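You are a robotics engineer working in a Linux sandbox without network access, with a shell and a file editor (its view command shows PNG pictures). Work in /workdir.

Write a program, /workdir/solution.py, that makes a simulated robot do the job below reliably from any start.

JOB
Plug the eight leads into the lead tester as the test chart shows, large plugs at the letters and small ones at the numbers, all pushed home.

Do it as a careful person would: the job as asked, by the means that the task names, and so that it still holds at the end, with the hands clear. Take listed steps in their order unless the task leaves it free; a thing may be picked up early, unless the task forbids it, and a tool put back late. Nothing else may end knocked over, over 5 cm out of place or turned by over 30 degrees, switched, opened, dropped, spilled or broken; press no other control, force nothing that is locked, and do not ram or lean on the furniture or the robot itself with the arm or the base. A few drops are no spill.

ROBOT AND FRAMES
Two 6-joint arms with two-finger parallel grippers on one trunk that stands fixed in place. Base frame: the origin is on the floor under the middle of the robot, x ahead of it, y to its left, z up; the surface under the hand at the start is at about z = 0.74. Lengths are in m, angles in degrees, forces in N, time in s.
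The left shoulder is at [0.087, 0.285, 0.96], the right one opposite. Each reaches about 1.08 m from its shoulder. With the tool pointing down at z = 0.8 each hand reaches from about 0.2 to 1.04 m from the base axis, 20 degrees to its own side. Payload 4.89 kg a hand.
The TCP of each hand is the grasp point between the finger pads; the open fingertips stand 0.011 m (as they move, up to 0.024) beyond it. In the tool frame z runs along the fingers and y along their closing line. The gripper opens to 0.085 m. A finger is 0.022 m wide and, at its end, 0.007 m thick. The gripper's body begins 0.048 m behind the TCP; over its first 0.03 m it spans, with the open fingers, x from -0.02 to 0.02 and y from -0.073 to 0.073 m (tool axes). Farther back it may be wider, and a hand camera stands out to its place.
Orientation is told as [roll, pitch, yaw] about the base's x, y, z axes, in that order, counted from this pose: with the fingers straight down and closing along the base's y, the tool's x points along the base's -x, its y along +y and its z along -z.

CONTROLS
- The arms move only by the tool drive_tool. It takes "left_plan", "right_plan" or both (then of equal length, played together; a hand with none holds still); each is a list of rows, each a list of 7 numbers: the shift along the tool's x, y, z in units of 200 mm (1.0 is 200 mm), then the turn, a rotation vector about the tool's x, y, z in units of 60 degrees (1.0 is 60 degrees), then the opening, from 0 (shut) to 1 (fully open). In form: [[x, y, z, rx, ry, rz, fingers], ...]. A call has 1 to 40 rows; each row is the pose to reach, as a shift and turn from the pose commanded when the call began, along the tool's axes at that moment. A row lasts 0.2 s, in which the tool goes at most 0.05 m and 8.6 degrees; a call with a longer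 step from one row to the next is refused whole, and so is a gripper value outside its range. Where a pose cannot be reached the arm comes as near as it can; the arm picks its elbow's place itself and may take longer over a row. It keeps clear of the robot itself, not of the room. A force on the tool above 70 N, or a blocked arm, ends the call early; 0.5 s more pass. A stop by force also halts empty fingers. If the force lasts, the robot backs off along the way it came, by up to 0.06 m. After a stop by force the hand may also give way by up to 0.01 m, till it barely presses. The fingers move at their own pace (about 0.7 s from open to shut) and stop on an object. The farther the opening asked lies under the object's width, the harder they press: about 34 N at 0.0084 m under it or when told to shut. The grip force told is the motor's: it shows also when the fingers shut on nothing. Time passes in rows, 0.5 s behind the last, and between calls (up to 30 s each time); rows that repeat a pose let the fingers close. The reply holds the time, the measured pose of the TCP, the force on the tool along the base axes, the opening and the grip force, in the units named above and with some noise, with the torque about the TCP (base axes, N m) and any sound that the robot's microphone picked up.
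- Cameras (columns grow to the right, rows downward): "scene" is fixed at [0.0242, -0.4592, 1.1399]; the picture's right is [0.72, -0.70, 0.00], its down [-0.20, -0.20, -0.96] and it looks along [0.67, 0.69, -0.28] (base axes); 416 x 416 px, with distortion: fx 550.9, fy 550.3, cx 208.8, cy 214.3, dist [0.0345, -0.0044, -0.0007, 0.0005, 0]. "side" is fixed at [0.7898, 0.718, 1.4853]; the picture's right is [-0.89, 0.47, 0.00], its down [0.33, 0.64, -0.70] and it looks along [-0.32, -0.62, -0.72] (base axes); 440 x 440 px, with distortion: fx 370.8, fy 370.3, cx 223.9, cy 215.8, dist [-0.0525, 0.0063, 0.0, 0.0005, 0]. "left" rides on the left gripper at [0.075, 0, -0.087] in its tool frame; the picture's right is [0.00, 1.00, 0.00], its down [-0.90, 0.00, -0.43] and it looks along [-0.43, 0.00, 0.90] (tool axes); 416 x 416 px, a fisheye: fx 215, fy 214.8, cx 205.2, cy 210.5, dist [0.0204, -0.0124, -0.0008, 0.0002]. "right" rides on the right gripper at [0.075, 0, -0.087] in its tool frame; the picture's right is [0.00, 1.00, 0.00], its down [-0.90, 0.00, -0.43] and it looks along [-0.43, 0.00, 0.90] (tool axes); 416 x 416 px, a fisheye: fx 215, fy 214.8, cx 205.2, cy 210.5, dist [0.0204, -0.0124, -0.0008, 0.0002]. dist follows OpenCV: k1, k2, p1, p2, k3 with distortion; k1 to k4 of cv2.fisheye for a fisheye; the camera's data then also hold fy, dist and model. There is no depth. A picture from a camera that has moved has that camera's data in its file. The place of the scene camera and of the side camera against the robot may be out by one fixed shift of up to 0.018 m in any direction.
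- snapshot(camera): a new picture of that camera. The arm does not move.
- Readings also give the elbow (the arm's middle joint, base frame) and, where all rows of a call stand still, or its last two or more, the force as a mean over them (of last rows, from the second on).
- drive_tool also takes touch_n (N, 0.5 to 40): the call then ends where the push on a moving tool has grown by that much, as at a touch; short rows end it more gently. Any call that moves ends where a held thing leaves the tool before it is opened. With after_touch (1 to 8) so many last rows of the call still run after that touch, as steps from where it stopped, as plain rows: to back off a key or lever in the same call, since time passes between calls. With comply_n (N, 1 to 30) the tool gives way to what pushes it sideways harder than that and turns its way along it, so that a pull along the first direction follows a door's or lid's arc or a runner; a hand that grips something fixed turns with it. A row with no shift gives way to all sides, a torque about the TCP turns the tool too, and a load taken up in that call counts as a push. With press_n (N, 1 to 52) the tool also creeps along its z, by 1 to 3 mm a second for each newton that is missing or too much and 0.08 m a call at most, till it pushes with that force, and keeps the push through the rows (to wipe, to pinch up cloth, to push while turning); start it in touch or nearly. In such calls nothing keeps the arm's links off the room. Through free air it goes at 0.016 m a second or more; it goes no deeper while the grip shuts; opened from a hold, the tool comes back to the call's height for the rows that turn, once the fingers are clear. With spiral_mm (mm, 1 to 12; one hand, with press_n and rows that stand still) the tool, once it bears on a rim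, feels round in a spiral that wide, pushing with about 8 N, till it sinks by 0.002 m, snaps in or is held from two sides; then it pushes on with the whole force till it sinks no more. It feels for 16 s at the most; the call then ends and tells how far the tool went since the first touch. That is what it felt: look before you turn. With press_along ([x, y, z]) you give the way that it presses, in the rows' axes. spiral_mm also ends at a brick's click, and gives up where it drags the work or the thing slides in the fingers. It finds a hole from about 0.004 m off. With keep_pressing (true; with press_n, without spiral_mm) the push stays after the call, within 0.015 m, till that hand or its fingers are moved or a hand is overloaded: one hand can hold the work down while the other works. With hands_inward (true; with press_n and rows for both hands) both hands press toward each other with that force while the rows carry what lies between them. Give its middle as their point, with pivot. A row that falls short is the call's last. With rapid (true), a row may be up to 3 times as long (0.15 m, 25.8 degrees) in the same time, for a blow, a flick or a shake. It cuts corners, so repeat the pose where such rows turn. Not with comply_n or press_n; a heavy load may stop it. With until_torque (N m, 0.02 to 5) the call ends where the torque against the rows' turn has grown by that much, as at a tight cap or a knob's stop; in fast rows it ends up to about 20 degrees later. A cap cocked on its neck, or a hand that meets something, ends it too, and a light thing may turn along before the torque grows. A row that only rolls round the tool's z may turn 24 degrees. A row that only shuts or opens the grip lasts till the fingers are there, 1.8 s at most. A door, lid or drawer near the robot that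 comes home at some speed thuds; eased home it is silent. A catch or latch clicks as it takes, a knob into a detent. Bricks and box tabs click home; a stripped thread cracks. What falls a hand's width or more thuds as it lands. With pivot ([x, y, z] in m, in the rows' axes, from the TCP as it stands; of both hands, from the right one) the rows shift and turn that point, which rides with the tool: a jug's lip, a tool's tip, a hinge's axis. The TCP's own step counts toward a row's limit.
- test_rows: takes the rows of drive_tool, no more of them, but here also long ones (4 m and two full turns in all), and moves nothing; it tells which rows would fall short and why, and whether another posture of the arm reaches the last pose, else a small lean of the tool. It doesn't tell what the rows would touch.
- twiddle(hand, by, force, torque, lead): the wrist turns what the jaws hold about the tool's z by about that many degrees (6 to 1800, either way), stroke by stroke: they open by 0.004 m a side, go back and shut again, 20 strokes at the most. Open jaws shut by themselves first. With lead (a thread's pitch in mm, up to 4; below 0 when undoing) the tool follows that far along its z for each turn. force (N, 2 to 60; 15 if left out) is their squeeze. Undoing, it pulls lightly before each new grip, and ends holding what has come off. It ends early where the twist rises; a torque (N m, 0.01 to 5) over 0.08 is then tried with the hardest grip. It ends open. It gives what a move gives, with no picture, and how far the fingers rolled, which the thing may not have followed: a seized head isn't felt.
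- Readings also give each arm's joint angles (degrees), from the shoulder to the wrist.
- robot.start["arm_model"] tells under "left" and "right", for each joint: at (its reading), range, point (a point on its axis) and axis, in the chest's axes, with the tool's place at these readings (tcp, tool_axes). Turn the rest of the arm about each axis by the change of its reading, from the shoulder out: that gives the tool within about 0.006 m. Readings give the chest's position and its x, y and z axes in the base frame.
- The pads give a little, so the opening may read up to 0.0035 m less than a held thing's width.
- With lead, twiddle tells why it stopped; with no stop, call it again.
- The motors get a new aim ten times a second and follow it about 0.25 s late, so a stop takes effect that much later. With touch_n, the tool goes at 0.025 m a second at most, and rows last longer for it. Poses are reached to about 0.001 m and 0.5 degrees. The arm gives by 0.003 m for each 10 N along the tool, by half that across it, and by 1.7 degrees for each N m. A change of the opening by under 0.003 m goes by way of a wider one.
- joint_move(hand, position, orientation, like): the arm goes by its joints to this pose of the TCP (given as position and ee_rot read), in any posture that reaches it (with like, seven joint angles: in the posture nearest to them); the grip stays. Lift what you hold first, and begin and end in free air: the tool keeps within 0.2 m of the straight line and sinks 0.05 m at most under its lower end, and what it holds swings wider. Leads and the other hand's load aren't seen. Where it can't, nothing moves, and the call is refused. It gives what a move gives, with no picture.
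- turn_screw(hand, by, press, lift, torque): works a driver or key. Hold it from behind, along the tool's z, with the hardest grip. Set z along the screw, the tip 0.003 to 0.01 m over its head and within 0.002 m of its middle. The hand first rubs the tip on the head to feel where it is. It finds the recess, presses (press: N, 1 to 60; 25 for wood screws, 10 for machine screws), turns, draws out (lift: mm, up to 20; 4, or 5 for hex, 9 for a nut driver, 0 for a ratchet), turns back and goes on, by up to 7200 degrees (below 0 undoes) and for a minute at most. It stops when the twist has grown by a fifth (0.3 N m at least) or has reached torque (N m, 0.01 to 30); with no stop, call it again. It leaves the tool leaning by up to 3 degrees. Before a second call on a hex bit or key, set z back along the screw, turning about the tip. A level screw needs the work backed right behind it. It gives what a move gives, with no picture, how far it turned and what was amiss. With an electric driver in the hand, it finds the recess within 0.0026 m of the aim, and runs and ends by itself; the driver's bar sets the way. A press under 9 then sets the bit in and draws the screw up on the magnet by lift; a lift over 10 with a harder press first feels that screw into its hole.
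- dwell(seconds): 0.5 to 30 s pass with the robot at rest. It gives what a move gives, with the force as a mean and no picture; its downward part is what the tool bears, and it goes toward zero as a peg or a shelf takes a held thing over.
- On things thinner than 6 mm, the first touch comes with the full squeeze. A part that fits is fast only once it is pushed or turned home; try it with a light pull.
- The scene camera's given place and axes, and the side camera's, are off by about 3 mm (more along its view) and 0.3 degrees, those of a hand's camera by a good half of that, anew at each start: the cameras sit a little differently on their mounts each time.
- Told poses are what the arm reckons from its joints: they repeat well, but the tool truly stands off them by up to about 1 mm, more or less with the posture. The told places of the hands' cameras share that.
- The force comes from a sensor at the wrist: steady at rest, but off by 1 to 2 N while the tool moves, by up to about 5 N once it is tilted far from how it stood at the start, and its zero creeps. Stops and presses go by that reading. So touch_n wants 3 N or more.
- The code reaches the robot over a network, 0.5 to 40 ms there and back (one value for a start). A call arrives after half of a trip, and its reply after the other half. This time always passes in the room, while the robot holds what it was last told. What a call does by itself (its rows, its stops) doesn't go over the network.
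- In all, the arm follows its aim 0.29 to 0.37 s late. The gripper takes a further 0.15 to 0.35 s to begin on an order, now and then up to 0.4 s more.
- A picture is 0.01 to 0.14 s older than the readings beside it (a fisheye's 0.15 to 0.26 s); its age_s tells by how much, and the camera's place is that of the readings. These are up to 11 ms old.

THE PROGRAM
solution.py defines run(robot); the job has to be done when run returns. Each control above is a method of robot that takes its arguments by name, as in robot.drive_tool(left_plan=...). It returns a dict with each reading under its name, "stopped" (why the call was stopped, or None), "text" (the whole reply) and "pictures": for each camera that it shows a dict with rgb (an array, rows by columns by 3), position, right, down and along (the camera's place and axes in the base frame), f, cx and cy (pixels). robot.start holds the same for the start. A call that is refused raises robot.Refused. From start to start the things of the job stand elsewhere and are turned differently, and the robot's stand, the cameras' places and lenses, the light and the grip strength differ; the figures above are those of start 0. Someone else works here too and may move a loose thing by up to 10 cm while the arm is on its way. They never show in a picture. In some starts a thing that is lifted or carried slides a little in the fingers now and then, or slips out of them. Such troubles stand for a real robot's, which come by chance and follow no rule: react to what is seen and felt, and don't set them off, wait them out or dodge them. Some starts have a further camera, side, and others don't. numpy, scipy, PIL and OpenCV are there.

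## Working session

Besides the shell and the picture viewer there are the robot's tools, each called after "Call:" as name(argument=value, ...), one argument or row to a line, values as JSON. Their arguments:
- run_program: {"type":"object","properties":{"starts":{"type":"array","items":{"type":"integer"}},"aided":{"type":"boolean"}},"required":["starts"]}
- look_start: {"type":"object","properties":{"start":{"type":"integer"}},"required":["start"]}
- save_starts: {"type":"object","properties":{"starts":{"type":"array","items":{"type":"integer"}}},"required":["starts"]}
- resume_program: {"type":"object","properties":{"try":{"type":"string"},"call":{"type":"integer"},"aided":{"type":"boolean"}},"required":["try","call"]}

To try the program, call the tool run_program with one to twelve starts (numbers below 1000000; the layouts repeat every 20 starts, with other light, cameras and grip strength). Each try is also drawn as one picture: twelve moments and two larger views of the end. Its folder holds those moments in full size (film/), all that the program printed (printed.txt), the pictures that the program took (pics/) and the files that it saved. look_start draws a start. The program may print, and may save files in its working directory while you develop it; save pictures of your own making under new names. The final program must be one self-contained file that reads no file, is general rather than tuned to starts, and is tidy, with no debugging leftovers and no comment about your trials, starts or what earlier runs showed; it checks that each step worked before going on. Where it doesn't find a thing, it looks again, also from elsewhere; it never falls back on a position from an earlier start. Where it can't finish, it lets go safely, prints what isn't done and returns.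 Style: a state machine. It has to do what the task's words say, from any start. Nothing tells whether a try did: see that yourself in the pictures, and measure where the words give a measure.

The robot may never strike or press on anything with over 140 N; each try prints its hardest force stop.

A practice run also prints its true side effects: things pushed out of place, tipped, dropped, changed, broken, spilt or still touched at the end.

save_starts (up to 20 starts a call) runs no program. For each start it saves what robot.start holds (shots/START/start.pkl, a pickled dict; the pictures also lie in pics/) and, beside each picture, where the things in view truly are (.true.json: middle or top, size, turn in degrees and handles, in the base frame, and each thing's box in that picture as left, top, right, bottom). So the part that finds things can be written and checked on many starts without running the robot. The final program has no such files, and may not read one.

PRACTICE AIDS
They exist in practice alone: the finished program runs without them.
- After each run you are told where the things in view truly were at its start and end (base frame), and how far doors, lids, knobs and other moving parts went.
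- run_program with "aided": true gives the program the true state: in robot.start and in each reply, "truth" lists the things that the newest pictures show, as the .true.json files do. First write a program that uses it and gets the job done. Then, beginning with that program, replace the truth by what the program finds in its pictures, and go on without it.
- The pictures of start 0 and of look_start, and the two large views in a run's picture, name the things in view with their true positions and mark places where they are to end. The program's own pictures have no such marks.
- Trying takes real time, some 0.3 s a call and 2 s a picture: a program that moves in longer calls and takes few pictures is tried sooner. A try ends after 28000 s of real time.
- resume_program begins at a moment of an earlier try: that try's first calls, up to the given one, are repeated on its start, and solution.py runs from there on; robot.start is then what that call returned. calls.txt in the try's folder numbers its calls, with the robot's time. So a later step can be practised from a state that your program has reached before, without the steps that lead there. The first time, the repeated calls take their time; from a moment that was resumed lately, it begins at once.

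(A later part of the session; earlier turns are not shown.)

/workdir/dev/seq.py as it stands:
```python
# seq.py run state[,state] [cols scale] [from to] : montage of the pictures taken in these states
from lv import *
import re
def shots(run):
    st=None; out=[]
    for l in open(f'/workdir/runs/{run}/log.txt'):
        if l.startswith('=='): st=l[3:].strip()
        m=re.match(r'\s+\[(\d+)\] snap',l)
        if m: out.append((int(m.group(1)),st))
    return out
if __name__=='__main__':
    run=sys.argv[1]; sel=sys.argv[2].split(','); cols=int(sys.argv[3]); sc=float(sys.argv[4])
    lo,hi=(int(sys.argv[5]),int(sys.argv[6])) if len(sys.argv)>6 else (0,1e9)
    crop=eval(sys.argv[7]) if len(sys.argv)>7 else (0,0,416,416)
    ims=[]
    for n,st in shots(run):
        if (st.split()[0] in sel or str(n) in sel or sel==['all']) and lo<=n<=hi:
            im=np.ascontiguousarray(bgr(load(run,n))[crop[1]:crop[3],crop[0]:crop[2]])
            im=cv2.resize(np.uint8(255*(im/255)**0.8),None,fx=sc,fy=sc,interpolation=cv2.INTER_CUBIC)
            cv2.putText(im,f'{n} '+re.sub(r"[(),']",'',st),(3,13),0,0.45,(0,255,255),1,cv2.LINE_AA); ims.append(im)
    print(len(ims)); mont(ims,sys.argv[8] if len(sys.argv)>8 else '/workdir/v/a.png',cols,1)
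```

```bash
cd /workdir; cat src/a_geom.py src/b_tester.py src/c_chart.py
```

```text
import collections
import copy
import functools
import itertools
import math

import cv2
import numpy as np
from scipy.optimize import least_squares, linear_sum_assignment
from scipy.spatial.transform import Rotation
from scipy.special import ndtr

TABLE = 0.74
UP = np.array([0.0, 0.0, 1.0])


# ---------------------------------------------------------------- geometry and cameras

def turned(yaw=0.0, pitch=0.0, roll=0.0):
    """Axes (ahead, left, up) as columns, turned by the given degrees."""
    return Rotation.from_euler("xyz", [roll, pitch, yaw], degrees=True).as_matrix()


def heading(axes):
    return math.degrees(math.atan2(axes[1, 0], axes[0, 0]))


def wrap(angle):
    return (angle + 180.0) % 360.0 - 180.0


class Frame:
    """A place with axes (ahead, left, up)."""

    def __init__(self, origin, axes):
        self.origin, self.axes = np.array(origin, float), axes

    def at(self, ahead=0.0, left=0.0, up=0.0):
        return self.world(np.stack(np.broadcast_arrays(ahead, left, up), -1))

    def world(self, local):
        return self.origin + local @ self.axes.T

    def local(self, point):
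        return (point - self.origin) @ self.axes

    @property
    def yaw(self):
        return heading(self.axes)


# What the open gripper hides in its own camera's picture: (right, down) from the centre, in focal lengths.
GRIPPER_HALF = np.array([(0.0, 0.56), (0.20, 0.55), (0.33, 0.61), (0.40, 0.49), (0.30, 0.26), (0.34, 0.11),
                         (0.45, 0.11), (0.58, 0.31), (0.78, 0.34), (1.10, 0.80), (1.10, 1.10), (0.0, 1.10)])


class View:
    """One picture of a hand camera. `mount` is the camera's shift and turn off its told place."""

    def __init__(self, picture, mount):
        self.rgb = np.asarray(picture["rgb"], np.float32)
        self.grey = self.rgb.mean(2)
        self.told = np.array(picture["position"], float)
        u, _, vt = np.linalg.svd(np.array([picture["right"], picture["down"], picture["along"]], float))
        self.told_axes = u @ vt
        self.focal = np.array([picture["f"], picture["fy"]], float)
        self.centre = np.array([picture["cx"], picture["cy"]], float)
        self.dist = np.array(picture["dist"], float)
        self.remount(mount)
        self.clear = np.zeros(self.rgb.shape[:2], np.uint8)
        cv2.circle(self.clear, tuple(int(c) for c in self.centre), int(1.05 * self.focal[0]), 1, -1)
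        for side in (-1, 1):
            cv2.fillPoly(self.clear, [np.int32(GRIPPER_HALF * [side, 1] * self.focal + self.centre)], 0)

    def remount(self, mount):
        self.position = self.told + mount[:3] @ self.told_axes
        self.axes = Rotation.from_rotvec(mount[3:]).as_matrix() @ self.told_axes

    def stretch(self, angle):
        return 1 + angle ** 2 * np.polyval(self.dist[::-1], angle ** 2)

    def project(self, points):
        q = (points - self.position) @ self.axes.T
        radius = np.hypot(q[..., 0], q[..., 1]) + 1e-12
        angle = np.arctan2(radius, q[..., 2])
        return q[..., :2] * (angle * self.stretch(angle) / radius)[..., None] * self.focal + self.centre

    def rays(self, pixels):
        m = (pixels - self.centre) / self.focal
        radius = np.linalg.norm(m, axis=-1) + 1e-12
        angle = radius / self.stretch(radius / self.stretch(radius))
        return np.concatenate([m * (np.sin(angle) / radius)[..., None], np.cos(angle)[..., None]], -1) @ self.axes

    def sample(self, points, image=None):
        """The picture's values where these points (a grid) show."""
        pixels = self.project(points).astype(np.float32)
        return cv2.remap(self.rgb if image is None else image, pixels[..., 0], pixels[..., 1], cv2.INTER_LINEAR)


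def span(half, step):
    count = int(round(half / step))
    return np.arange(-count, count + 1) * step


def soft_box(a, b, size_a, size_b, blur):
    """A blurred rectangle about the origin, on the grid of a (rows) and b (columns)."""
    def band(x, size):
        return ndtr((x + size / 2) / blur) - ndtr((x - size / 2) / blur)
    return np.outer(band(a, size_a), band(b, size_b)).astype(np.float32)


def best_match(image, template):
    """Correlation and (row, column) offset from the image's middle at which the template fits best."""
    score = cv2.matchTemplate(image, template, cv2.TM_CCOEFF_NORMED)
    _, top, _, (col, row) = cv2.minMaxLoc(score)
    place = np.array([row, col], float)
    if not (0 < row < score.shape[0] - 1 and 0 < col < score.shape[1] - 1):
        return 0.0, place * 0
    for axis, (lo, hi) in enumerate([(score[row - 1, col], score[row + 1, col]),
                                     (score[row, col - 1], score[row, col + 1])]):
        place[axis] += 0.5 * (hi - lo) / (2 * top - lo - hi + 1e-9)
    return top, place - (np.array(score.shape) - 1) / 2


# ---------------------------------------------------------------- the tester

# The tester's frame lies on the table under the middle of the lower row, with "ahead" into the sockets.
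SOCKETS = 8
PITCH = 0.038
TESTER_HALF = 0.159
TESTER_DEPTH = 0.102
FACE = {"large": 0.0, "small": 0.034}
SOCKET_HEIGHT = {"large": 0.0212, "small": 0.0674}
TIER_HEIGHT = {"large": 0.0447, "small": 0.0927}
HOLE = {"large": (0.0092, 0.015), "small": (0.0076, 0.0106)}
LABEL_AHEAD = 0.0154
LABELS = {"large": "ABCDEFGH", "small": "12345678"}
# Each sign as strokes through points of a 9 x 9 grid, a point being two digits: rightward, downward.
STROKES = {"A": "084088 2666", "B": "0060726304 0464858768080400", "C": "82603012041638688786",
           "D": "0050728476580800", "E": "80000888 0474", "F": "800008 0474", "G": "8260301204163868868555",
           "H": "0008 8088 0484", "1": "024048 0888", "2": "022060820708 0888", "3": "012060826334 346486682807",
           "4": "68600686", "5": "70100453856828 2807", "6": "71603003062868866404", "7": "00804438",
           "8": "3412306072548668280634 3454"}
MOUNT_SPREAD = np.array([0.002] * 3 + [0.0035] * 3)


def socket_place(kind, index):
    return np.array([FACE[kind], ((SOCKETS - 1) / 2 - index) * PITCH, SOCKET_HEIGHT[kind]])


def label_place(kind, index):
    return socket_place(kind, index) * [1, 1, 0] + [LABEL_AHEAD, 0, TIER_HEIGHT[kind]]


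def drawn_sign(sign):
    """A sign as large as on the tester, at half a millimetre a pixel."""
    ink = np.zeros((164, 196), np.uint8)
    pitch = [12.0 if sign.isalpha() else 8.5, 13.5]
    strokes = [np.int32((np.reshape([int(c) for c in stroke], (-1, 2)) - 4) * pitch + [98, 82])
               for stroke in STROKES[sign].split()]
    return cv2.resize(np.float32(cv2.polylines(ink, strokes, False, 1, 24)), (49, 41), interpolation=cv2.INTER_AREA)


def spot_tester(view):
    """The tester's rough frame, from the two dark label strips on its tiers; None if they don't show."""
    step = 0.002
    ahead, left = span(0.0175, step), span(TESTER_HALF, step)
    strip = 1 - soft_box(ahead, left, 0.0235, 0.312, step)
    for index in range(SOCKETS):
        strip += 0.55 * soft_box(ahead, left - socket_place("large", index)[1], 0.016, 0.013, step)
    middle = view.position + (view.axes[2] - 0.3 * view.axes[1]) * (view.position[2] - TABLE)
    grid = span(0.42, step)

    def search(yaw):
        frame = Frame([middle[0], middle[1], TABLE], turned(yaw))
        score = sum(cv2.matchTemplate(
            view.sample(frame.at(grid[:, None] + FACE[kind] + LABEL_AHEAD, grid[None], TIER_HEIGHT[kind]), view.grey),
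            strip, cv2.TM_CCOEFF_NORMED) for kind in FACE) / 2
        _, top, _, (col, row) = cv2.minMaxLoc(score)
        return top, Frame(frame.at(grid[row + len(ahead) // 2], grid[col + len(left) // 2]), frame.axes)

    _, frame = max((search(yaw) for yaw in range(-60, 61, 3)), key=lambda found: found[0])
    score, frame = max((search(frame.yaw + d) for d in span(2, 0.5)), key=lambda found: found[0])
    return frame if score > 0.5 else None


def spot_socket(view, tester, kind, index, reach=0.008):
    """The pixel of an empty socket that shows near its expected place, or None."""
    step = 0.0005
    socket = Frame(tester.world(socket_place(kind, index)), tester.axes)
    sight = socket.local(view.position)
    if -sight[0] < 0.3 * np.linalg.norm(sight):
        return None
    blur = 0.8 * np.linalg.norm(sight) / view.focal[0]
    up, left = span(0.0125, step), span(0.0155, step)
    template = (soft_box(up, left, 0.0156, 0.0211, blur) - soft_box(up, left, 0.020, 0.0255, blur)
                - soft_box(up, left, *HOLE[kind], blur))
    seen = view.sample(socket.at(0, span(0.0155 + reach, step)[None], span(0.0125 + reach, step)[:, None]), view.grey)
    score, (up, left) = best_match(seen, template)
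    return view.project(socket.at(0, left * step, up * step)) if score > 0.78 else None


def spot_label(view, tester, kind, index, reach=0.008):
    """The pixel of a socket's letter or number that shows near its expected place, or None."""
    step = 0.0005
    label = Frame(tester.world(label_place(kind, index)), tester.axes)
    sight = label.local(view.position)
    if sight[2] < 0.4 * np.linalg.norm(sight):
        return None
    blur = 0.9 * np.linalg.norm(sight) / view.focal[0] / step
    template = cv2.GaussianBlur(drawn_sign(LABELS[kind][index]), (0, 0), blur, borderType=cv2.BORDER_CONSTANT)
    seen = view.sample(label.at(-span(0.010 + reach, step)[:, None], -span(0.012 + reach, step)[None]), view.grey)
    score, (back, right) = best_match(seen, template)
    return view.project(label.at(-back * step, -right * step)) if score > 0.75 else None


def spot_marks(view, tester):
    """The empty sockets and the labels that show: each one's place on the tester, its pixel, and how sure that is."""
    marks = [(place(kind, index), spot(view, tester, kind, index), spread)
             for place, spot, spread in ((socket_place, spot_socket, 0.3), (label_place, spot_label, 1.0))
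             for kind in FACE for index in range(SOCKETS)]
    return [mark for mark in marks if mark[1] is not None]


def fit_tester(sightings, tester, mount):
    """Fits the tester's frame and the camera's mount to marks seen in views; None if they don't agree."""
    def unpack(x):
        return Frame(tester.origin + [*x[:2], 0], turned(tester.yaw + math.degrees(x[2]))), mount + x[3:]

    def misses(x):
        frame, trial = unpack(x)
        out = []
        for view, marks in sightings:
            view.remount(trial)
            out += [(view.project(frame.world(place)) - pixel) / spread for place, pixel, spread in marks]
        return np.concatenate([np.ravel(out), x[3:] / (MOUNT_SPREAD / 5 if mount.any() else MOUNT_SPREAD)])

    if sum(len(marks) >= 4 for _, marks in sightings) < 2:
        return None
    fit = least_squares(misses, np.zeros(9), loss="soft_l1", x_scale=0.001)
    dbg('FIT', [len(marks) for _, marks in sightings], unpack(fit.x)[0].origin.round(4), round(unpack(fit.x)[0].yaw, 2), (unpack(fit.x)[1] * 1000).round(1), np.median(np.abs(fit.fun)).round(2))
    return unpack(fit.x) if np.median(np.abs(fit.fun)) < 0.8 else None


# ---------------------------------------------------------------- the chart

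SIGN_COLUMN = {"large": 0.315, "small": 0.585}   # right of a cell's swatch, as a share of the cell's width
CELLS = np.array([(column, row) for column in range(2) for row in range(4)], np.float32)


def sign_shape(ink):
    """A sign's ink, brought to a common place and size."""
    m = cv2.moments(ink)
    grid = span(2.4, 0.15).astype(np.float32)
    x = m["m10"] / m["m00"] + grid * math.sqrt(m["mu20"] / m["m00"])
    y = m["m01"] / m["m00"] + grid * math.sqrt(m["mu02"] / m["m00"])
    shape = cv2.GaussianBlur(cv2.remap(ink, *np.meshgrid(np.float32(x), np.float32(y)), cv2.INTER_LINEAR), (0, 0), 1.0)
    shape -= shape.mean()
    return shape.ravel() / np.linalg.norm(shape)


def find_swatches(sheet):
    """The map from (column, row) of the chart's cells to their swatches' pixels in an upright picture."""
    darkest = sheet.min(2)
    paper = cv2.morphologyEx(cv2.GaussianBlur(darkest, (0, 0), 1), cv2.MORPH_CLOSE, np.ones((31, 21)))
    solid = cv2.morphologyEx(np.uint8(darkest < 0.75 * paper), cv2.MORPH_OPEN, np.ones((7, 29)))
    _, _, boxes, middles = cv2.connectedComponentsWithStats(solid)
    spots = [middle for (_, _, wide, high, area), middle in zip(boxes, middles)
             if 42 < wide < 100 and area < 0.33 * wide ** 2 and area > 0.6 * wide * high]
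    best, best_miss = None, 2.5
    for chosen in itertools.islice(itertools.combinations(sorted(spots, key=lambda p: p[0]), len(CELLS)), 4000):
        chosen = np.float32(sorted(chosen[:4], key=lambda p: p[1]) + sorted(chosen[4:], key=lambda p: p[1]))
        grid, _ = cv2.findHomography(CELLS, chosen)
        if grid is not None:
            miss = np.abs(cv2.perspectiveTransform(CELLS[None], grid)[0] - chosen).max()
            if miss < best_miss:
                best, best_miss = grid, miss
    return best


def read_chart(view, tester):
    """Reads the chart behind the tester.

    Returns the paper's colour and, for each lead, its colour relative to the paper and its two sockets;
    None if the chart isn't legible in this view.
    """
    stand = Frame(tester.at(0.17, 0, 0.12), turned(heading(view.axes[2:].T), 15))
    sheet = view.sample(stand.at(0, -span(0.36, 0.001)[None], -span(0.18, 0.001)[:, None]))
    grid = find_swatches(sheet)
    if grid is None:
        return None

    def cut(cell, right, down, half_wide, half_high):
        places = np.stack(np.meshgrid(right + span(half_wide, 0.005), down + span(half_high, 0.022)), -1) + cell
        pixels = np.float32(cv2.perspectiveTransform(places, grid))
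        return cv2.remap(sheet, pixels[..., 0], pixels[..., 1], cv2.INTER_LINEAR)

    papers = np.array([np.median(cut(cell, 0.46, 0.2, 0.02, 0.25), (0, 1)) for cell in CELLS])
    if papers.sum(1).min() < 0.6 * papers.sum(1).max():
        return None
    colours = np.array([np.median(cut(cell, 0, 0, 0.12, 0.06), (0, 1)) for cell in CELLS]) / papers
    sockets = {}
    for kind, signs in LABELS.items():
        shapes = []
        for cell in CELLS:
            grey = cut(cell, SIGN_COLUMN[kind], 0.19, 0.11, 0.44).mean(2)
            dark, light = np.percentile(grey, [3, 85])
            shapes.append(sign_shape(np.float32(np.clip((light - grey) / (light - dark + 1) - 0.3, 1e-6, 0.6))))
        likeness = np.array(shapes) @ np.array([sign_shape(drawn_sign(sign)) for sign in signs]).T
        rows, columns = linear_sum_assignment(-likeness)
        dbg('   signs', likeness[rows, columns].min().round(2))
        if likeness[rows, columns].min() < 0.6:
            return None
        sockets[kind] = columns.tolist()
    return np.median(papers, 0), colours, sockets
```

```bash
cd /workdir; cat src/d_plugs.py; cat build.sh
```

```text
# ---------------------------------------------------------------- the plugs

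# A plug's frame lies in the middle of its body, with "ahead" toward the nose. Sizes: length, width, height.
BODY = {"large": np.array([0.026, 0.020, 0.015]), "small": np.array([0.022, 0.015, 0.012])}
NOSE = {"large": np.array([0.010, 0.014, 0.008]), "small": np.array([0.008, 0.009, 0.0065])}
BOOT = np.array([0.010, 0.007, 0.007])
TABLE_COLOUR = np.array([0.72, 0.55, 0.44])     # relative to a plug's white
GAP = 0.0045                                    # half the widest gap that a wire across a plug leaves in its white
SIGHT_RADIUS = 0.2                              # plugs are looked for this far round the point under the camera
PLAUSIBLE = 0.8                                 # a plug's likeness: the least,
CONVINCING = 0.91                               # the least where other things may lie too,
DISTINCT = 0.94                                 # and where it shows plainly
FLAT = [0.003, 0.003, 0, 10, 0, 0]              # how far a fit may go from its first pose: lying flat,
FREE = [0.005, 0.005, 0.003, 15, 15, 8]         # and lying anyhow
SQUARE = np.array([(0.5, -0.5, -0.5), (0.5, 0.5, -0.5), (0.5, 0.5, 0.5), (0.5, -0.5, 0.5)])
BOX = np.array([np.roll(SQUARE, axis, 1) for axis in range(3)])      # one face across each axis
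CORNERS = np.concatenate([SQUARE, -SQUARE])


def plug_boxes(kind):
    """Middles and sizes of a plug's nose, body and boot."""
    sizes = np.array([NOSE[kind], BODY[kind], BOOT])
    return np.outer((sizes[:, 0] + BODY[kind][0]) / 2 * [1, 0, -1], [1, 0, 0]), sizes


class Sight:
    """A view prepared for finding plugs.

    Its whiteness is 0 on the table, lit or shaded, and about 1 on a plug; `taken` marks all that isn't bare table.
    """

    def __init__(self, view, white):
        self.view, self.clear = view, view.clear
        self.colour = np.float32(view.rgb / white)
        red, green, blue = cv2.split(cv2.GaussianBlur(self.colour, (0, 0), 1.2) + 1e-3)
        wood = np.float32((0.45 * red < blue) & (blue < 0.84 * red) & (blue < 0.97 * green) & (green < 0.93 * red)
                          & (view.clear > 0))
        wood = cv2.erode(wood, np.ones((3, 3)))

        def on_table(values):
            total = sum(weight * cv2.GaussianBlur(np.dstack([values * wood, wood]), (0, 0), blur)
                        for weight, blur in ((1, 7), (0.02, 30))) + 1e-6
            return total[..., 0] / total[..., 1]

        tint, self.light = np.minimum(on_table(blue / red), 0.85), on_table(red)
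        strongest = np.where(view.rgb.max(2) > 250, self.colour[..., 0], self.colour.max(2))
        self.whiteness = np.clip((self.colour.min(2) - tint * strongest) / (1.35 * (1 - tint) * self.light), 0, 2)
        table = np.dstack([np.ones_like(red), on_table(green / red), tint])
        off_colour = np.linalg.norm(np.cross(cv2.GaussianBlur(self.colour, (0, 0), 0.9), table), axis=2)
        dark = 1 - red / cv2.morphologyEx(red, cv2.MORPH_CLOSE, np.ones((9, 9)))
        self.taken = np.float32((off_colour > 0.14 * self.light) | (dark > 0.2))

    def without(self, plugs):
        """The same sight with these plugs blotted out."""
        rest = copy.copy(self)
        rest.clear = self.clear.copy()
        for plug in plugs:
            for middle, size in zip(*plug_boxes(plug.kind)):
                corners = self.view.project(plug.frame.world(middle + CORNERS * (size + 0.0015)))
                cv2.fillConvexPoly(rest.clear, cv2.convexHull(np.int32(corners.round())), 0)
        return rest


class Patch:
    """The surroundings of a point in a sight, as a small pinhole picture.

    Narrow gaps in the white, such as a wire across a plug, are bridged and don't count as clear.
    """

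    def __init__(self, sight, point, half=0.036):
        view = sight.view
        self.eye = view.position
        self.distance = np.linalg.norm(point - self.eye)
        along = (point - self.eye) / self.distance
        right = np.cross(view.axes[1], along)
        right /= np.linalg.norm(right)
        self.axes = np.array([right, np.cross(along, right), along])
        self.step = max(0.0008, 0.9 * self.distance / view.focal[0])
        grid = span(half, self.step)
        pixels = np.stack(np.meshgrid(grid, grid), -1)
        points = point + pixels @ self.axes[:2]
        self.pixels = pixels.reshape(-1, 2)
        clear = view.sample(points, sight.clear) > 0
        whiteness = view.sample(points, sight.whiteness) * clear
        disc = cv2.getStructuringElement(cv2.MORPH_ELLIPSE, (len(span(GAP, self.step)),) * 2)
        bridged = cv2.morphologyEx(whiteness, cv2.MORPH_CLOSE, disc)
        gaps = cv2.dilate(np.uint8(bridged - whiteness > 0.35), np.ones((3, 3))) > 0
        self.whiteness = np.where(gaps, bridged, whiteness)
        self.colour = view.sample(points, sight.colour).reshape(-1, 3)
        self.clear = (clear & ~gaps).ravel()

    def project(self, points):
        q = (points - self.eye) @ self.axes.T
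        return q[..., :2] / q[..., 2:] * self.distance

    def draw(self, kind, frame, pixels, blur=1.0):
        """A plug's share of each pixel: that of its white faces across each of its axes, and that of its boot."""
        middles, sizes = plug_boxes(kind)
        eye = frame.local(self.eye)
        facing = np.where(eye > middles, 1, -1)
        corners = self.project(frame.world(middles[:, None, None] + BOX * (sizes * facing)[:, None, None]))
        inward = (np.roll(corners, -1, 2) - corners) @ [[0, -1], [1, 0]] * facing.prod(1)[:, None, None, None]
        inward /= np.linalg.norm(inward, axis=-1, keepdims=True) * 1.15 * blur * self.step
        edges = np.tanh(np.float32(inward) @ np.float32(pixels.T) - np.float32((corners * inward).sum(-1))[..., None])
        nose, body, boot = (np.maximum(edges[:, :, 0] + edges[:, :, 2], 0)
                            * np.maximum(edges[:, :, 1] + edges[:, :, 3], 0) / 4)

        def over(front, back):
            return back * np.maximum(1 - front.sum(0), 0)

        if eye[0] < -BODY[kind][0] / 2:
            return over(boot, body + 0.85 * over(body, nose)), boot.sum(0)
        white = 0.85 * nose + over(nose, body) if eye[0] > BODY[kind][0] / 2 else body + 0.85 * over(body, nose)
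        return white, over(white, boot).sum(0)

    def zone(self, kind, frame):
        """The pixels on and closely round a plug."""
        return self.draw(kind, frame, self.pixels, 0.003 / self.step)[0].sum(0) > 0.04


def shading(frame, eye):
    """How bright a plug's faces usually are."""
    return 0.65 + 0.35 * np.sign(frame.local(eye)) * frame.axes[2]


class Plug:
    """A plug as fitted to patches. Its pose is (x, y, z, yaw, pitch, roll)."""

    def __init__(self, kind, pose, patches, spread, colours):
        """`spread` tells how far each figure of the pose may lie from the given one; 0 keeps it."""
        self.kind, self.pose = kind, np.array(pose, float)
        spread = np.array(spread, float)
        first, free = self.pose.copy(), spread > 0
        self.likeness, self.lead, self.neighbours = 0.0, None, []
        self.colour = np.zeros(3)  # dbg(
        for _ in range(2):
            zones = [patch.zone(kind, self.frame) & patch.clear for patch in patches]
            if min(zone.sum() for zone in zones) < 100:
                return

            def misses(x):
                self.pose[free] = first[free] + (x - 10) * spread[free]
                differences = [np.subtract(*self.compare(*pair)) for pair in zip(patches, zones)]
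                return np.concatenate(differences + [0.15 * (x - 10)])

            fit = least_squares(misses, 10 + (self.pose - first)[free] / spread[free], loss="soft_l1", f_scale=0.15,
                                diff_step=0.001, xtol=2e-4, ftol=2e-4, max_nfev=20)
        self.pose[free] = first[free] + (fit.x - 10) * spread[free]
        self.likeness = min(np.corrcoef(*self.compare(*pair))[0, 1] for pair in zip(patches, zones))
        self.lead = lead_of(np.mean([self.boot_colour(patch) for patch in patches], 0), colours)
        self.colour = np.mean([self.boot_colour(patch) for patch in patches], 0)  # dbg(

    @property
    def frame(self):
        return Frame(self.pose[:3], turned(*self.pose[3:]))

    def distance(self, other):
        return math.dist(self.pose[:3], other.pose[:3])

    def lies_like(self, other):
        return self.kind == other.kind and self.distance(other) < 0.006 and abs(wrap(self.pose - other.pose)[3]) < 15

    def compare(self, patch, zone):
        """The whiteness as seen and as drawn, each face of the drawing about as bright as it is seen."""
        frame = self.frame
        faces, seen = patch.draw(self.kind, frame, patch.pixels[zone])[0], patch.whiteness.ravel()[zone]
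        usual = shading(frame, patch.eye)
        seen = seen / max(seen @ (usual @ faces) / (np.sum((usual @ faces) ** 2) + 1e-6), 0.55)
        return seen, np.linalg.solve(faces @ faces.T + 3 * np.eye(3), faces @ seen + 3 * usual) @ faces

    def boot_colour(self, patch):
        faces, boot = patch.draw(self.kind, self.frame, patch.pixels, 1.5)
        top = faces[np.argmax(shading(self.frame, patch.eye))] * patch.clear * patch.whiteness.ravel() ** 0.5
        return np.average(patch.colour, 0, boot ** 6 + 1e-20) / np.average(patch.colour, 0, top ** 6 + 1e-20)


def likely_poses(patch, point):
    """For each kind, how well the best pose lying flat near the point suits the patch, and that pose."""
    margin = int(0.008 / patch.step)
    pixels = patch.pixels.reshape(*patch.whiteness.shape, 2)[margin:-margin, margin:-margin]
    for kind in BODY:
        middle = patch.eye + (point - patch.eye) * (TABLE + BODY[kind][2] / 2 - patch.eye[2]) / (point - patch.eye)[2]
        tries = []
        for yaw in range(-180, 180, 12):
            frame = Frame(middle, turned(yaw))
            drawn = shading(frame, patch.eye) @ patch.draw(kind, frame, pixels.reshape(-1, 2), 1.2)[0]
            drawn = np.float32(drawn.reshape(pixels.shape[:2]))
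            zone = np.float32(cv2.GaussianBlur(drawn, (0, 0), 0.003 / patch.step) > 0.04)
            score = cv2.matchTemplate(patch.whiteness, drawn, cv2.TM_CCOEFF_NORMED, mask=zone)
            _, top, _, (col, row) = cv2.minMaxLoc(np.nan_to_num(score, nan=0, posinf=0, neginf=0))
            ray = middle - patch.eye + (np.array([col, row]) - margin) * patch.step @ patch.axes[:2]
            tries.append((top, [*(patch.eye + ray * (middle - patch.eye)[2] / ray[2]), yaw, 0, 0]))
        score, pose = max(tries)
        yield score, kind, pose


def white_spots(sight, tester):
    """Points on the table, off the tester, where something white of a plug's size lies."""
    step = 0.002
    grid = span(SIGHT_RADIUS, step)
    points = Frame([*sight.view.position[:2], TABLE + 0.007], turned()).at(grid[:, None], grid[None])
    white = sight.view.sample(points, np.minimum(sight.whiteness, 1) * sight.clear)
    blob = cv2.GaussianBlur(white, (0, 0), 0.004 / step)
    wide = cv2.blur(np.float32(white > 0.4), (35, 35))
    local = tester.local(points)
    off_tester = (local[..., 0] < -0.03) | (np.abs(local[..., 1]) > TESTER_HALF + 0.008)
    peaks = (blob == cv2.dilate(blob, np.ones((7, 7)))) & (blob > 0.5) & (wide < 0.55) & off_tester
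    return points[peaks & (np.hypot(grid[:, None], grid[None]) < SIGHT_RADIUS)]


def lead_of(colour, colours):
    """Which of the chart's colours a boot has, allowing for shade and for blur with the table; None if none."""
    shade, blend = np.linspace(0.5, 1.15, 14)[:, None, None, None], np.linspace(0, 0.35, 8)[:, None, None]
    rivals = np.array([*colours, TABLE_COLOUR])
    miss = np.linalg.norm(shade * (rivals + blend * (TABLE_COLOUR - rivals)) - colour, axis=-1).min((0, 1))
    return int(np.argmin(miss)) if miss[:-1].min() < min(0.11, miss[-1]) else None


def plug_at(sight, spot, colours):
    """The plug that best explains a white spot, one with a lead's boot if there is one; None if it is no plug."""
    patch, plugs = Patch(sight, spot), []
    for score, kind, pose in sorted(likely_poses(patch, spot), reverse=True):
        if score > 0.62 and not any(plug.likeness > DISTINCT for plug in plugs):
            plugs.append(Plug(kind, pose, [patch], FLAT, colours))
    dbg('      try', [(p.kind, round(p.likeness, 2), p.lead) for p in plugs])
    return max(plugs, key=lambda plug: plug.likeness + 0.15 * (plug.lead is not None), default=None)


def find_plugs(sight, tester, colours):
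    """What lies on the table under the camera and looks like a plug.

    Each lead's plug is blotted out once it is found, so that another one that touches it shows by itself.
    """
    known, unknown, tried = [], [], []
    while spots := [spot for spot in white_spots(sight.without(known), tester)
                    if all(math.dist(spot, other) > 0.006 for other in tried)]:
        tried.append(spots[0])
        if plug := plug_at(sight.without(known), spots[0], colours):
            (known if plug.lead is not None and plug.likeness > 0.7 else unknown).append(plug)
    plugs = known + unknown
    for index, plug in enumerate(plugs):
        neighbours = [other for other in plugs[:len(known)] if 0.012 < plug.distance(other) < 0.045]
        if neighbours:
            patch = Patch(sight.without(neighbours), plug.pose[:3])
            plugs[index] = Plug(plug.kind, plug.pose, [patch], FLAT, colours)
            plugs[index].neighbours = neighbours
    for plug in plugs: dbg('    spot', (tester.local(plug.pose[:3])[:2] * 1000).astype(int), plug.kind, round(plug.likeness, 2), np.round(plug.colour, 2), plug.lead, round(wrap(plug.pose[3] - tester.yaw)))
    return plugs


# ---------------------------------------------------------------- where to lay the leads

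LANES = list(itertools.product(range(-64, 65, 8), (0.155, 0.17, 0.185, 0.2)))   # degrees off square, and length


class Ground:
    """A map of the table in front of the tester: where something was last seen lying."""

    STEP = 0.003

    def __init__(self, tester, hands):
        self.frame = Frame(tester.at(-0.15), tester.axes)
        self.points = self.frame.at(span(0.33, self.STEP)[:, None], span(0.6, self.STEP)[None], 0.002)
        self.taken = np.ones(self.points.shape[:2], bool)
        self.reach = np.max([hand.clearance(self.points) for hand in hands], 0)
        self.on_table = [tester.at(0, side * (TESTER_HALF + 0.04)) for side in (-1, 1)]

    def update(self, sight):
        view = sight.view
        shown = np.linalg.norm(self.points - view.position, axis=-1) < 1.5 * (view.position[2] - TABLE)
        shown &= view.sample(self.points, view.clear) > 0
        self.taken[shown] = view.sample(self.points, sight.taken)[shown] > 0.4

    def cells(self, points):
        """(Column, row) of each point."""
        size = np.array(self.taken.shape[::-1])
        return np.int32(np.clip(self.frame.local(np.array(points))[..., 1::-1] / self.STEP + size / 2, 0, size - 1))

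    def room(self, points, without=()):
        """How much bare table within reach surrounds each point, once the wires given are lifted off."""
        free = np.uint8(~self.taken)
        for wire in without:
            cv2.polylines(free, [self.cells(wire)], False, 1, int(0.05 / self.STEP))
        inside = cv2.fillConvexPoly(np.zeros_like(free), cv2.convexHull(self.cells(self.on_table)), 1)
        room = np.min([cv2.distanceTransform(free, cv2.DIST_L2, 3) * self.STEP, self.reach - 0.015,
                       (cv2.distanceTransform(inside, cv2.DIST_L2, 3) * self.STEP + 0.02) * inside], 0)
        cells = self.cells(points)
        return room[cells[..., 1], cells[..., 0]]


def loose_wire(plugs):
    """Points along a loose lead, as far as its plugs tell: the wire runs straight back from each."""
    legs = [plug.frame.at(np.linspace(0.01, -0.15 if plug.kind == "large" else -0.105, 9)) for plug in plugs]
    return np.concatenate(legs[:1] + [leg[::-1] for leg in legs[1:]])


def laid_wire(gate, angle, length):
    """Points along a lead that was lowered down a lane to its socket, the small plug last. It bellies to the left."""
    ahead = [0, -0.037, -0.072, -0.1, -0.075 - 0.3 * length, 0.02 - length, 0.005 - length, -length]
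    left = np.array([0, 8, 40, 72, 75, 45, 5, -22]) / 1e3 + np.array([0, 6, 9, 8, 6, 5, 3, 3]) / 1e4 * angle
    between = np.arange(0, 7.1, 0.5)
    return Frame(gate.origin, turned(gate.yaw + angle)).at(*(np.interp(between, range(8), x) for x in (ahead, left)))


def nearness(paths, points, reach):
    """For each path, how near it comes to any of the points: 1 on one, fading beyond the reach."""
    gaps = np.linalg.norm(paths[:, :, None, :2] - np.reshape(points, (-1, 3))[:, :2], axis=-1)
    return np.exp(-(gaps.min((1, 2), initial=1.0) / reach) ** 2)


def plan_lanes(tester, gates, seen, ground, handicaps):
    """Which lead to plug in next and down which lane, so that all in all the fewest plugs get covered.

    `gates` holds the place before the large socket of each lead that is still loose.
    """
    loose = {lead: [seen[lead, kind] for kind in FACE if (lead, kind) in seen] for lead in gates}
    loose_wires = {lead: loose_wire(plugs) for lead, plugs in loose.items() if plugs}
    waiting = [plug.pose[:3] for (lead, _), plug in seen.items() if lead not in gates]
    angles = np.array(LANES)[:, 0]
    own, clash = {}, collections.defaultdict(float)
    for lead, gate in gates.items():
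        wires = np.array([laid_wire(gate, *lane) for lane in LANES])
        ends = wires[:, -1:]
        ahead, left, _ = tester.local(ends[:, 0]).T
        room = ground.room(wires[:, -2:], loose_wires.values()).mean(1)
        under_loops = np.maximum(np.minimum(ahead + 0.17, TESTER_HALF + 0.08 - np.abs(left)), 0)
        own[lead] = (((angles + 250 * tester.local(gate.origin)[1]) / 45) ** 2 + (under_loops / 0.025) ** 2
                     + (np.maximum(0.035 - room, 0) / 0.016) ** 2
                     + 6 * nearness(ends, waiting, 0.04) + 0.5 * nearness(wires, waiting, 0.02))
        for other in loose_wires.keys() - {lead}:
            clash[lead, other] += 0.8 * nearness(wires, loose_wires[other], 0.015)
            clash[lead, other] += 2 * nearness(ends, loose_wires[other], 0.025)
            for plug in loose[other]:
                place = plug.pose[:3]
                clash[lead, other] += (8 if plug.kind == "large" else 0.6) * nearness(wires, place, 0.028)
                clash[lead, other] += 4 * nearness(ends, place, 0.035) + 12 * nearness(wires[:, :1], place, 0.035)

    def first(leads, lead):
        costs = own[lead] + sum(clash[lead, other] for other in leads - {lead})
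        return costs.min() + least(leads - {lead}), LANES[np.argmin(costs)]

    @functools.cache
    def least(leads):
        return min((first(leads, lead)[0] for lead in leads), default=0)

    lead = min(gates, key=lambda lead: first(frozenset(gates), lead)[0] + handicaps[lead])
    DEBUG['plan'] = first(frozenset(gates), lead)[0], first(frozenset(gates), lead)[0] - least(frozenset(gates) - {lead})
    return lead, first(frozenset(gates), lead)[1]
#!/bin/bash
# build.sh [final]
cd /workdir
if [ "$1" = final ]; then
  cat src/[a-f]_*.py | grep -v 'dbg(\|DEBUG' > solution.py
else
  (cat src/a_*.py dev/dbg.py src/[b-f]_*.py) > solution.py
fi
python -m py_compile solution.py && wc -l solution.py
```

```bash
cd /workdir; sed -n 268,305p src/f_job.py; cd dev; python seq.py 030_start109 check 3 1.5 403 418 "(40,60,376,340)"; cat t24.py; cat lv.py
```

```text
        self.hand.white = None
        return self.find_tester

    def survey(self):
        self.ground, self.seen = Ground(self.tester, self.hands), {}
        for count, point in enumerate(self.viewpoints(), 1):
            self.look_over(point)
            distinct = [key for key, plug in self.seen.items() if plug.likeness > DISTINCT]
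            if count >= 5 and len(distinct + self.seated) == 2 * SOCKETS:
                break
        for key in distinct:
            self.ground.on_table += list(loose_wire([self.seen[key]]) if not self.seated else [self.seen[key].pose[:3]])
        _pk.dump((self.tester.origin, self.tester.yaw, {k: p.pose for k, p in self.seen.items()}, self.ground.taken), open('survey.pkl', 'wb'))  # dbg(
        print(len(distinct), end=' ')  # dbg(
        return self.choose

    # ---- states: one plug, from the table into its socket

    def choose(self):
        """The large plugs go in first. Then the small ones, the last laid first, since it lies on top."""
        gates, small = {lead: self.gate(lead, "large") for lead in self.due("large")}, self.due("small")[::-1]
        if gates:
            if self.kind:
                for left in (0.13, -0.13):
                    self.look_over(self.tester.at(-0.17, left))
            handicaps = {lead: 8 * (self.attempts[lead, "large"] // PATIENCE + ((lead, "large") not in self.seen))
                         for lead in gates}
            self.lead, self.lane = plan_lanes(self.tester, gates, self.seen, self.ground, handicaps)
            self.kind = "large"
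        elif small:
            self.lead, self.kind = min(small, key=lambda lead: self.attempts[lead, "small"] // PATIENCE), "small"
        else:
            return self.measure_tester if self.seated else self.finish
        self.attempts[self.key] += 1
        print(f'\n{"ROYGBUPK"[self.lead]}{self.kind[0]}', end=' ')  # dbg(
        return self.find_plug

    def find_plug(self):
8
from seq import *
import os
SOCK=dict(large=[2,5,0,7,1,4,6,3],small=[0,3,2,5,1,7,6,4])
def boot_lead(view,frame,kind,white,colours):
    back=(BODY[kind][0]+BOOT[0])/2+0.001
    col=np.median(view.sample(frame.at(span(0.002,0.001)[:,None]-back,span(0.0015,0.0005)[None],0.002)),(0,1))/white
    return lead_of(col,colours),col
ims=[]
for run in sorted(os.listdir('/workdir/runs')):
    if int(run[:3])<18 or not os.path.exists(f'/workdir/runs/{run}/log.txt'): continue
    ns=[n for n,st in shots(run) if st.startswith('check')][-2:]
    if len(ns)<2: continue
    vs=[load(run,n) for n in ns]; h=vs[0].r['hand']; side=list(vs[0].r['pictures'])[0]
    t=Frame(h['tester'][0],turned(h['tester'][1]))
    S=[(v,spot_marks(v,t)) for v in vs]
    fit=fit_tester(S,t,h['mount'][side])
    if fit is None: print(run,'nofit',[len(m) for _,m in S]); continue
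    t2,m=fit
    for v in vs: v.remount(m)
    out=[]
    for kind in FACE:
        for lead in range(8):
            fr=Frame(t2.world(socket_place(kind,SOCK[kind][lead])-[BODY[kind][0]/2,0,0]),t2.axes)
            r=[boot_lead(v,fr,kind,h['white'],h['colours']) for v in vs]
            k=sum(a==lead for a,_ in r)
            if k==0: out.append(('ROYGBUPK'[lead]+kind[0],[(a,c.round(2).tolist()) for a,c in r]))
            elif k==1: out.append('ROYGBUPK'[lead]+kind[0])
    print(run,[len(m) for _,m in S],((t.local(t2.origin))*1000).round(1)[:2],round(t2.yaw-t.yaw,1),((m-h['mount'][side])*1000).round(1),*out)
import sys,pickle,glob,time; sys.path.insert(0,'/workdir/dev')
from mont import mont
DEBUG={}
def dbg(*a): pass
for _f in sorted(glob.glob('/workdir/src/[a-e]_*.py')): exec(compile(open(_f).read(),_f,'exec'))
def load(run,n,mount=None):
    r=pickle.load(open(f'/workdir/runs/{run}/v_{n:04d}.pkl','rb'))
    if mount is None:
        if r.get('hand'): mount=r['hand']['mount'][list(r['pictures'])[0]]
        else: mount=pickle.load(open(f'/workdir/runs/{run}/fit.pkl','rb'))[2]
    v=View(list(r['pictures'].values())[0],mount); v.r=r
    return v
def bgr(v): return np.ascontiguousarray(v.rgb[::-1,::-1,::-1]).astype(np.uint8)
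def tester_of(run):
    o,y,_=pickle.load(open(f'/workdir/runs/{run}/fit.pkl','rb')); return Frame(o,turned(y))
def overlay(v,ps,tag,half=60,sc=3):
    im=cv2.resize(np.uint8(255*(v.rgb[...,::-1]/255)**0.8),None,fx=sc,fy=sc,interpolation=cv2.INTER_CUBIC)
    for p in ps:
        for m,s in zip(*plug_boxes(p.kind)):
            c=(v.project(p.frame.world(m+CORNERS*s))+0.5)*sc
            cv2.polylines(im,[cv2.convexHull(np.int32(c))],True,(0,255,0) if p.lead is not None else (0,0,255),1)
        c=np.int32(v.project(p.pose[:3])*sc); cv2.putText(im,('ROYGBUPK'[p.lead] if p.lead is not None else '?')+f'{p.likeness*100:.0f}',(int(c[0])-14,int(c[1])+4),0,0.42,(0,0,0),1,cv2.LINE_AA)
    bad=min([p for p in ps if p.pose[0]>0.2] or ps,key=lambda p:p.likeness-0.1*bool(p.neighbours)-0.3*(p.lead is not None)); c=np.clip(np.int32(v.project(bad.pose[:3])),half,416-half)*sc
    im=np.ascontiguousarray(im[c[1]-half*sc:c[1]+half*sc,c[0]-half*sc:c[0]+half*sc]); cv2.putText(im,tag,(3,13),0,0.45,(0,255,255),1,cv2.LINE_AA); return im
```

View /workdir/v/a.png

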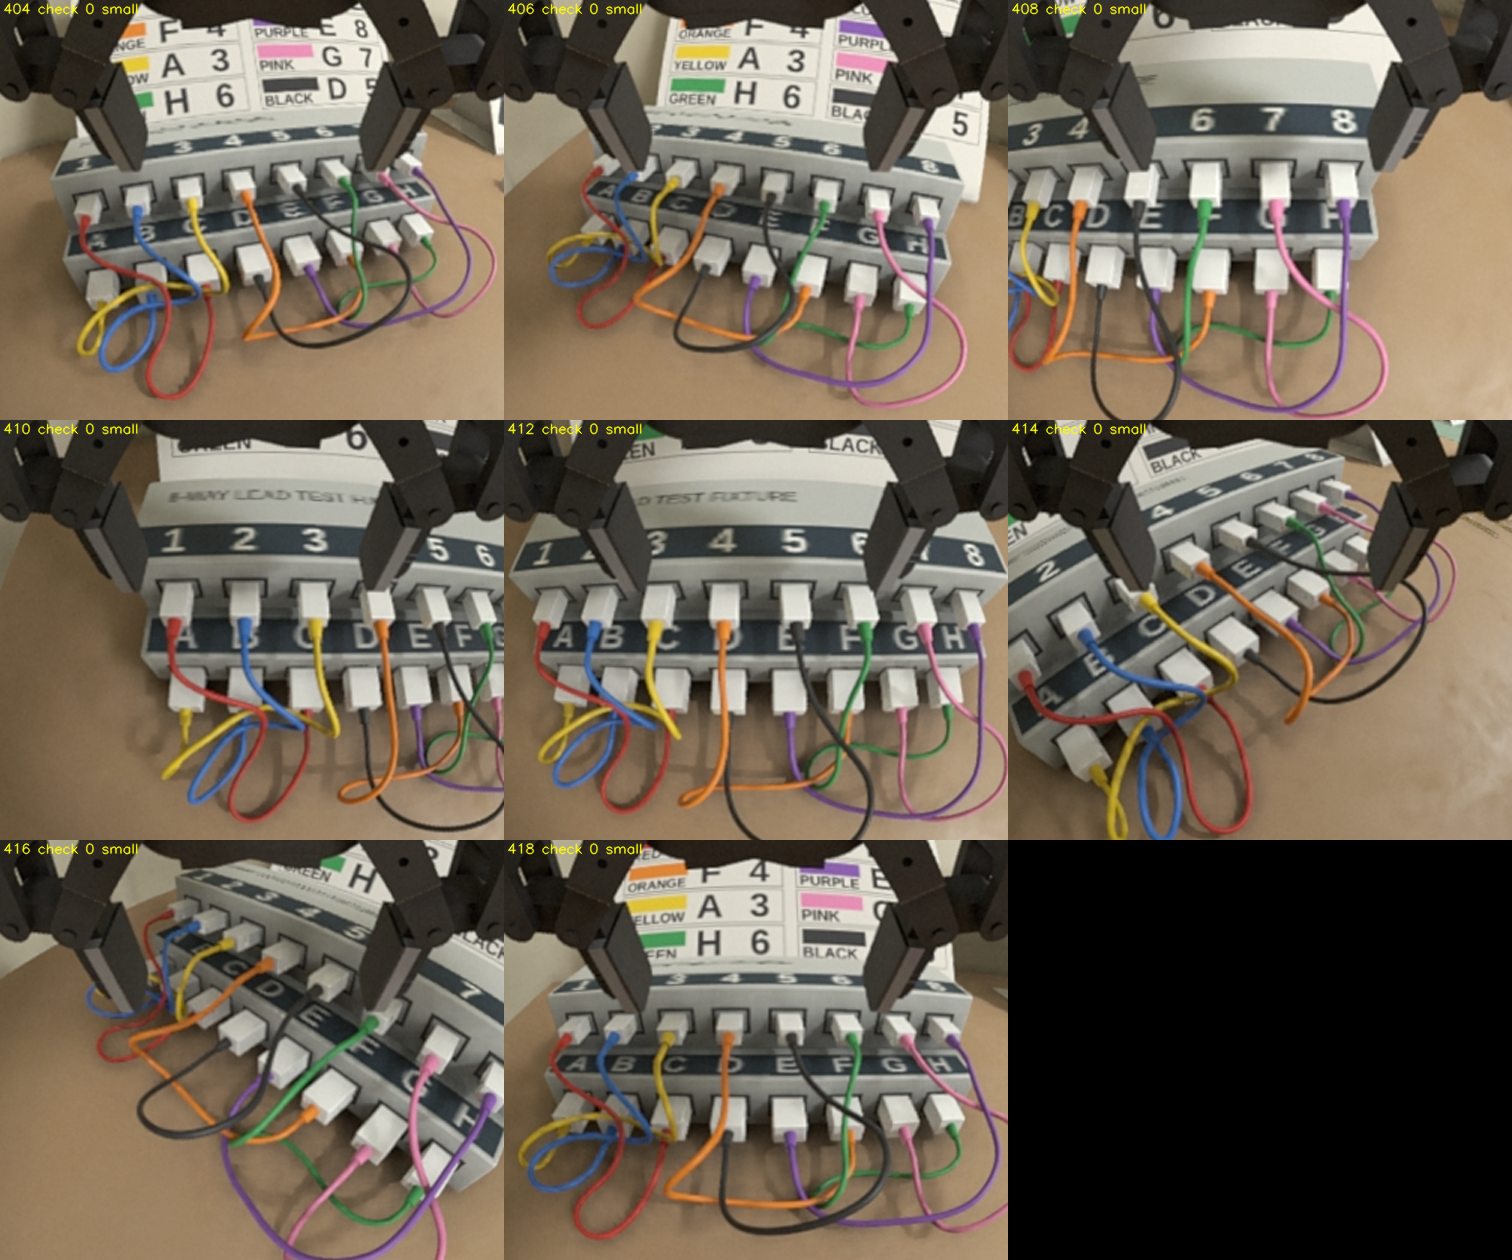

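```bash
cd /workdir; ls runs | tail -32; for r in runs/027* runs/028*; do echo $r; grep -n "^== " $r/log.txt | tail -22 | tr '\n' ' '; tail -c 600 $r/printed.txt; echo; done
```

```text
019_start70
019_start72
019_start73
020_start72
021_start72
022_start72
022_start74
022_start75
022_start77
023_start74
024_start78
024_start79
024_start92
024_start94
024_start95
024_start97
025_start92
026_start92
027_start92
028_start92
029_start101
029_start105
029_start108
029_start112
029_start119
029_start132
030_start103
030_start109
030_start110
030_start113
030_start116
030_start121
runs/027_start92
1:== check (0, 'large') 18:== press_home (3, 'large') 22:== let_go (3, 'large') 25:== choose (3, 'large') 35:== find_plug (3, 'large') 103:== choose (3, 'large') 118:== find_plug (3, 'large') 192:== choose (3, 'large') 207:== find_plug (3, 'large') 278:== choose (3, 'large') 294:== find_plug (3, 'large') 365:== choose (3, 'large') 378:== find_plug (3, 'large') 452:== choose (3, 'large') 465:== find_plug (3, 'large') 533:== choose (3, 'large') 534:== measure_tester (3, 'large') 542:== check (3, 'large') 547:== finish (3, 'large') 
CHECK 7 {(3, 'large')} press (3, 'large') lost 0.0321 
Gl unfound 0 
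Gl unfound 0 
Gl unfound 0 
Gl unfound 0 
Gl unfound 0 
Gl unfound 0 
CHECK 2 set() 
Not done: no plug is home in H

runs/028_start92
1:== check (0, 'large') 18:== press_home (3, 'large') 24:== let_go (3, 'large') 27:== choose (3, 'large') 28:== measure_tester (3, 'large') 36:== check (3, 'large') 43:== finish (3, 'large') 
CHECK 7 {(3, 'large')} press (3, 'large') 0.02 
CHECK 3 set() 
All plugs are home.
```

```bash
cd /workdir; sed -n 1,45p runs/028_start92/log.txt | cut -c1-260; cd dev;  python seq.py 028_start92 check 4 1.2 0 9999 "(40,60,376,340)"
```

```text
== check (0, 'large')
  [1] t=1124.1 (2s) r n=6  p=[0.4411, 0.1157, 0.8931] r=[-0.3, -25.1, 4.4] F=[-1.02, -0.24, 2.23] w=0.0853  
  [2] snap right
  [3] t=1126.0 (2s) r n=6  p=[0.4632, 0.0545, 0.893] r=[-0.1, -25.1, 34.3] F=[-0.05, -0.49, 1.89] w=0.0853  
  [4] snap right
  [5] t=1128.3 (2s) r n=8  p=[0.5518, 0.0239, 0.8727] r=[-0.3, 0.2, 19.3] F=[0.31, 0.66, 0.81] w=0.0853  
  [6] snap right
  [7] t=1130.8 (2s) r n=9  p=[0.4922, 0.1949, 0.8725] r=[-0.2, -0.1, 19.3] F=[0.21, 1.14, 0.68] w=0.0853  
  [8] snap right
  [9] t=1132.9 (2s) r n=7  p=[0.5215, 0.1087, 0.8731] r=[-0.2, -0.1, 19.3] F=[0.03, 0.81, 1.03] w=0.0853  
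  [10] snap right
  [11] t=1136.2 (3s) r n=13  p=[0.4568, 0.1217, 0.8556] r=[-0.1, -15.3, -25.6] F=[-0.77, 0.92, 1.71] w=0.0853  
  [12] snap right
  [13] t=1140.3 (3s) r n=17  p=[0.4781, 0.059, 0.8552] r=[-0.1, -15.0, 64.4] F=[1.02, -0.05, 0.86] w=0.0853  
  [14] snap right
  [15] t=1143.6 (3s) r n=13  p=[0.4688, 0.091, 0.8724] r=[-0.2, -30.1, 19.4] F=[-0.36, -0.56, 2.46] w=0.0853  
  [16] snap right
== press_home (3, 'large')
  [17] t=1145.9 (2s) r n=8  p=[0.54, -0.0252, 0.883] r=[-0.1, -0.1, 19.1] F=[0.06, 0.46, 0.44] w=0.0368  
  [18] t=1147.1 (1s) r n=3  p=[0.5414, -0.0253, 0.8175] r=[-0.1, -0.1, 19.1] F=[-0.1, 1.0, 1.1] w=0.0368  
  [19] t=1149.4 (5s) r n=8 {'touch_n': 4} p=[0.5414, -0.0255, 0.7835] r=[0.0, -0.2, 19.1] F=[0.0, -0.2, 3.0] w=0.0368  
  [20] t=1150.8 (6s) r n=1  p=[0.5406, -0.0241, 0.7826] r=[-0.2, 0.1, 19.4] F=[-1.02, 2.27, 2.13] w=0.02  
  [21] t=1164.3 (58s) r n=2 {'press_n': 15, 'spiral_mm': 3, 'press_along': [-1, 0, 0]} p=[0.5445, -0.0216, 0.7836] r=[0.3, 1.5, 17.7] F=[-7.36, -1.84, 1.81] w=0.02  stopped in row 2 (right hand): it sank and bears again, or is held from two sides; the commande
== let_go (3, 'large')
  [22] t=1165.7 (6s) r n=1  p=[0.5446, -0.0216, 0.7838] r=[0.4, 1.4, 17.7] F=[-0.13, 0.19, 1.12] w=0.028  
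  [23] t=1167.6 (3s) r n=6  p=[0.5451, -0.0209, 0.9001] r=[-0.1, -0.1, 17.7] F=[0.0, 0.1, 0.3] w=0.028  
== choose (3, 'large')
== measure_tester (3, 'large')
  [24] t=1170.6 (3s) r n=12  p=[0.4565, 0.1216, 0.8552] r=[0.0, -15.0, -25.3] F=[-0.75, 1.22, 1.89] w=0.0853  
  [25] snap right
  [26] t=1174.8 (4s) r n=17  p=[0.478, 0.0594, 0.8549] r=[-0.2, -15.1, 64.6] F=[0.76, 0.04, 1.12] w=0.0853  
  [27] snap right
  [28] t=1178.1 (3s) r n=13  p=[0.4685, 0.0905, 0.873] r=[0.0, -30.2, 19.5] F=[-0.22, -0.44, 2.37] w=0.0853  
  [29] snap right
FIT [10, 8, 5] [0.5167 0.1093 0.74  ] 19.66 [ 0.8 -2.1  2.6  4.3  0.7  2.2] 0.22
== check (3, 'large')
  [30] t=1180.1 (2s) r n=6  p=[0.4405, 0.1171, 0.8924] r=[-0.1, -25.1, 4.5] F=[-0.92, -0.21, 2.0] w=0.0853  
  [31] snap right
  [32] t=1182.0 (2s) r n=6  p=[0.4628, 0.0552, 0.8932] r=[-0.2, -25.3, 34.8] F=[-0.18, -0.77, 1.84] w=0.0853  
  [33] snap right
  [34] t=1184.3 (2s) r n=8  p=[0.5524, 0.0264, 0.8731] r=[-0.2, -0.2, 19.5] F=[0.19, 0.93, 0.9] w=0.0853  
  [35] snap right
== finish (3, 'large')
  [36] t=1185.2 (1s) r n=1  p=[0.5521, 0.0263, 0.8999] r=[-0.2, -0.2, 19.5] F=[0.1, 0.9, 0.9] w=0.0853  
  [37] t=1189.2 (4s) r n=17  p=[0.4983, -0.6205, 1.2004] r=[0.1, -0.1, 0.1] F=[0.0, 1.0, 0.6] w=0.0853  
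11
```

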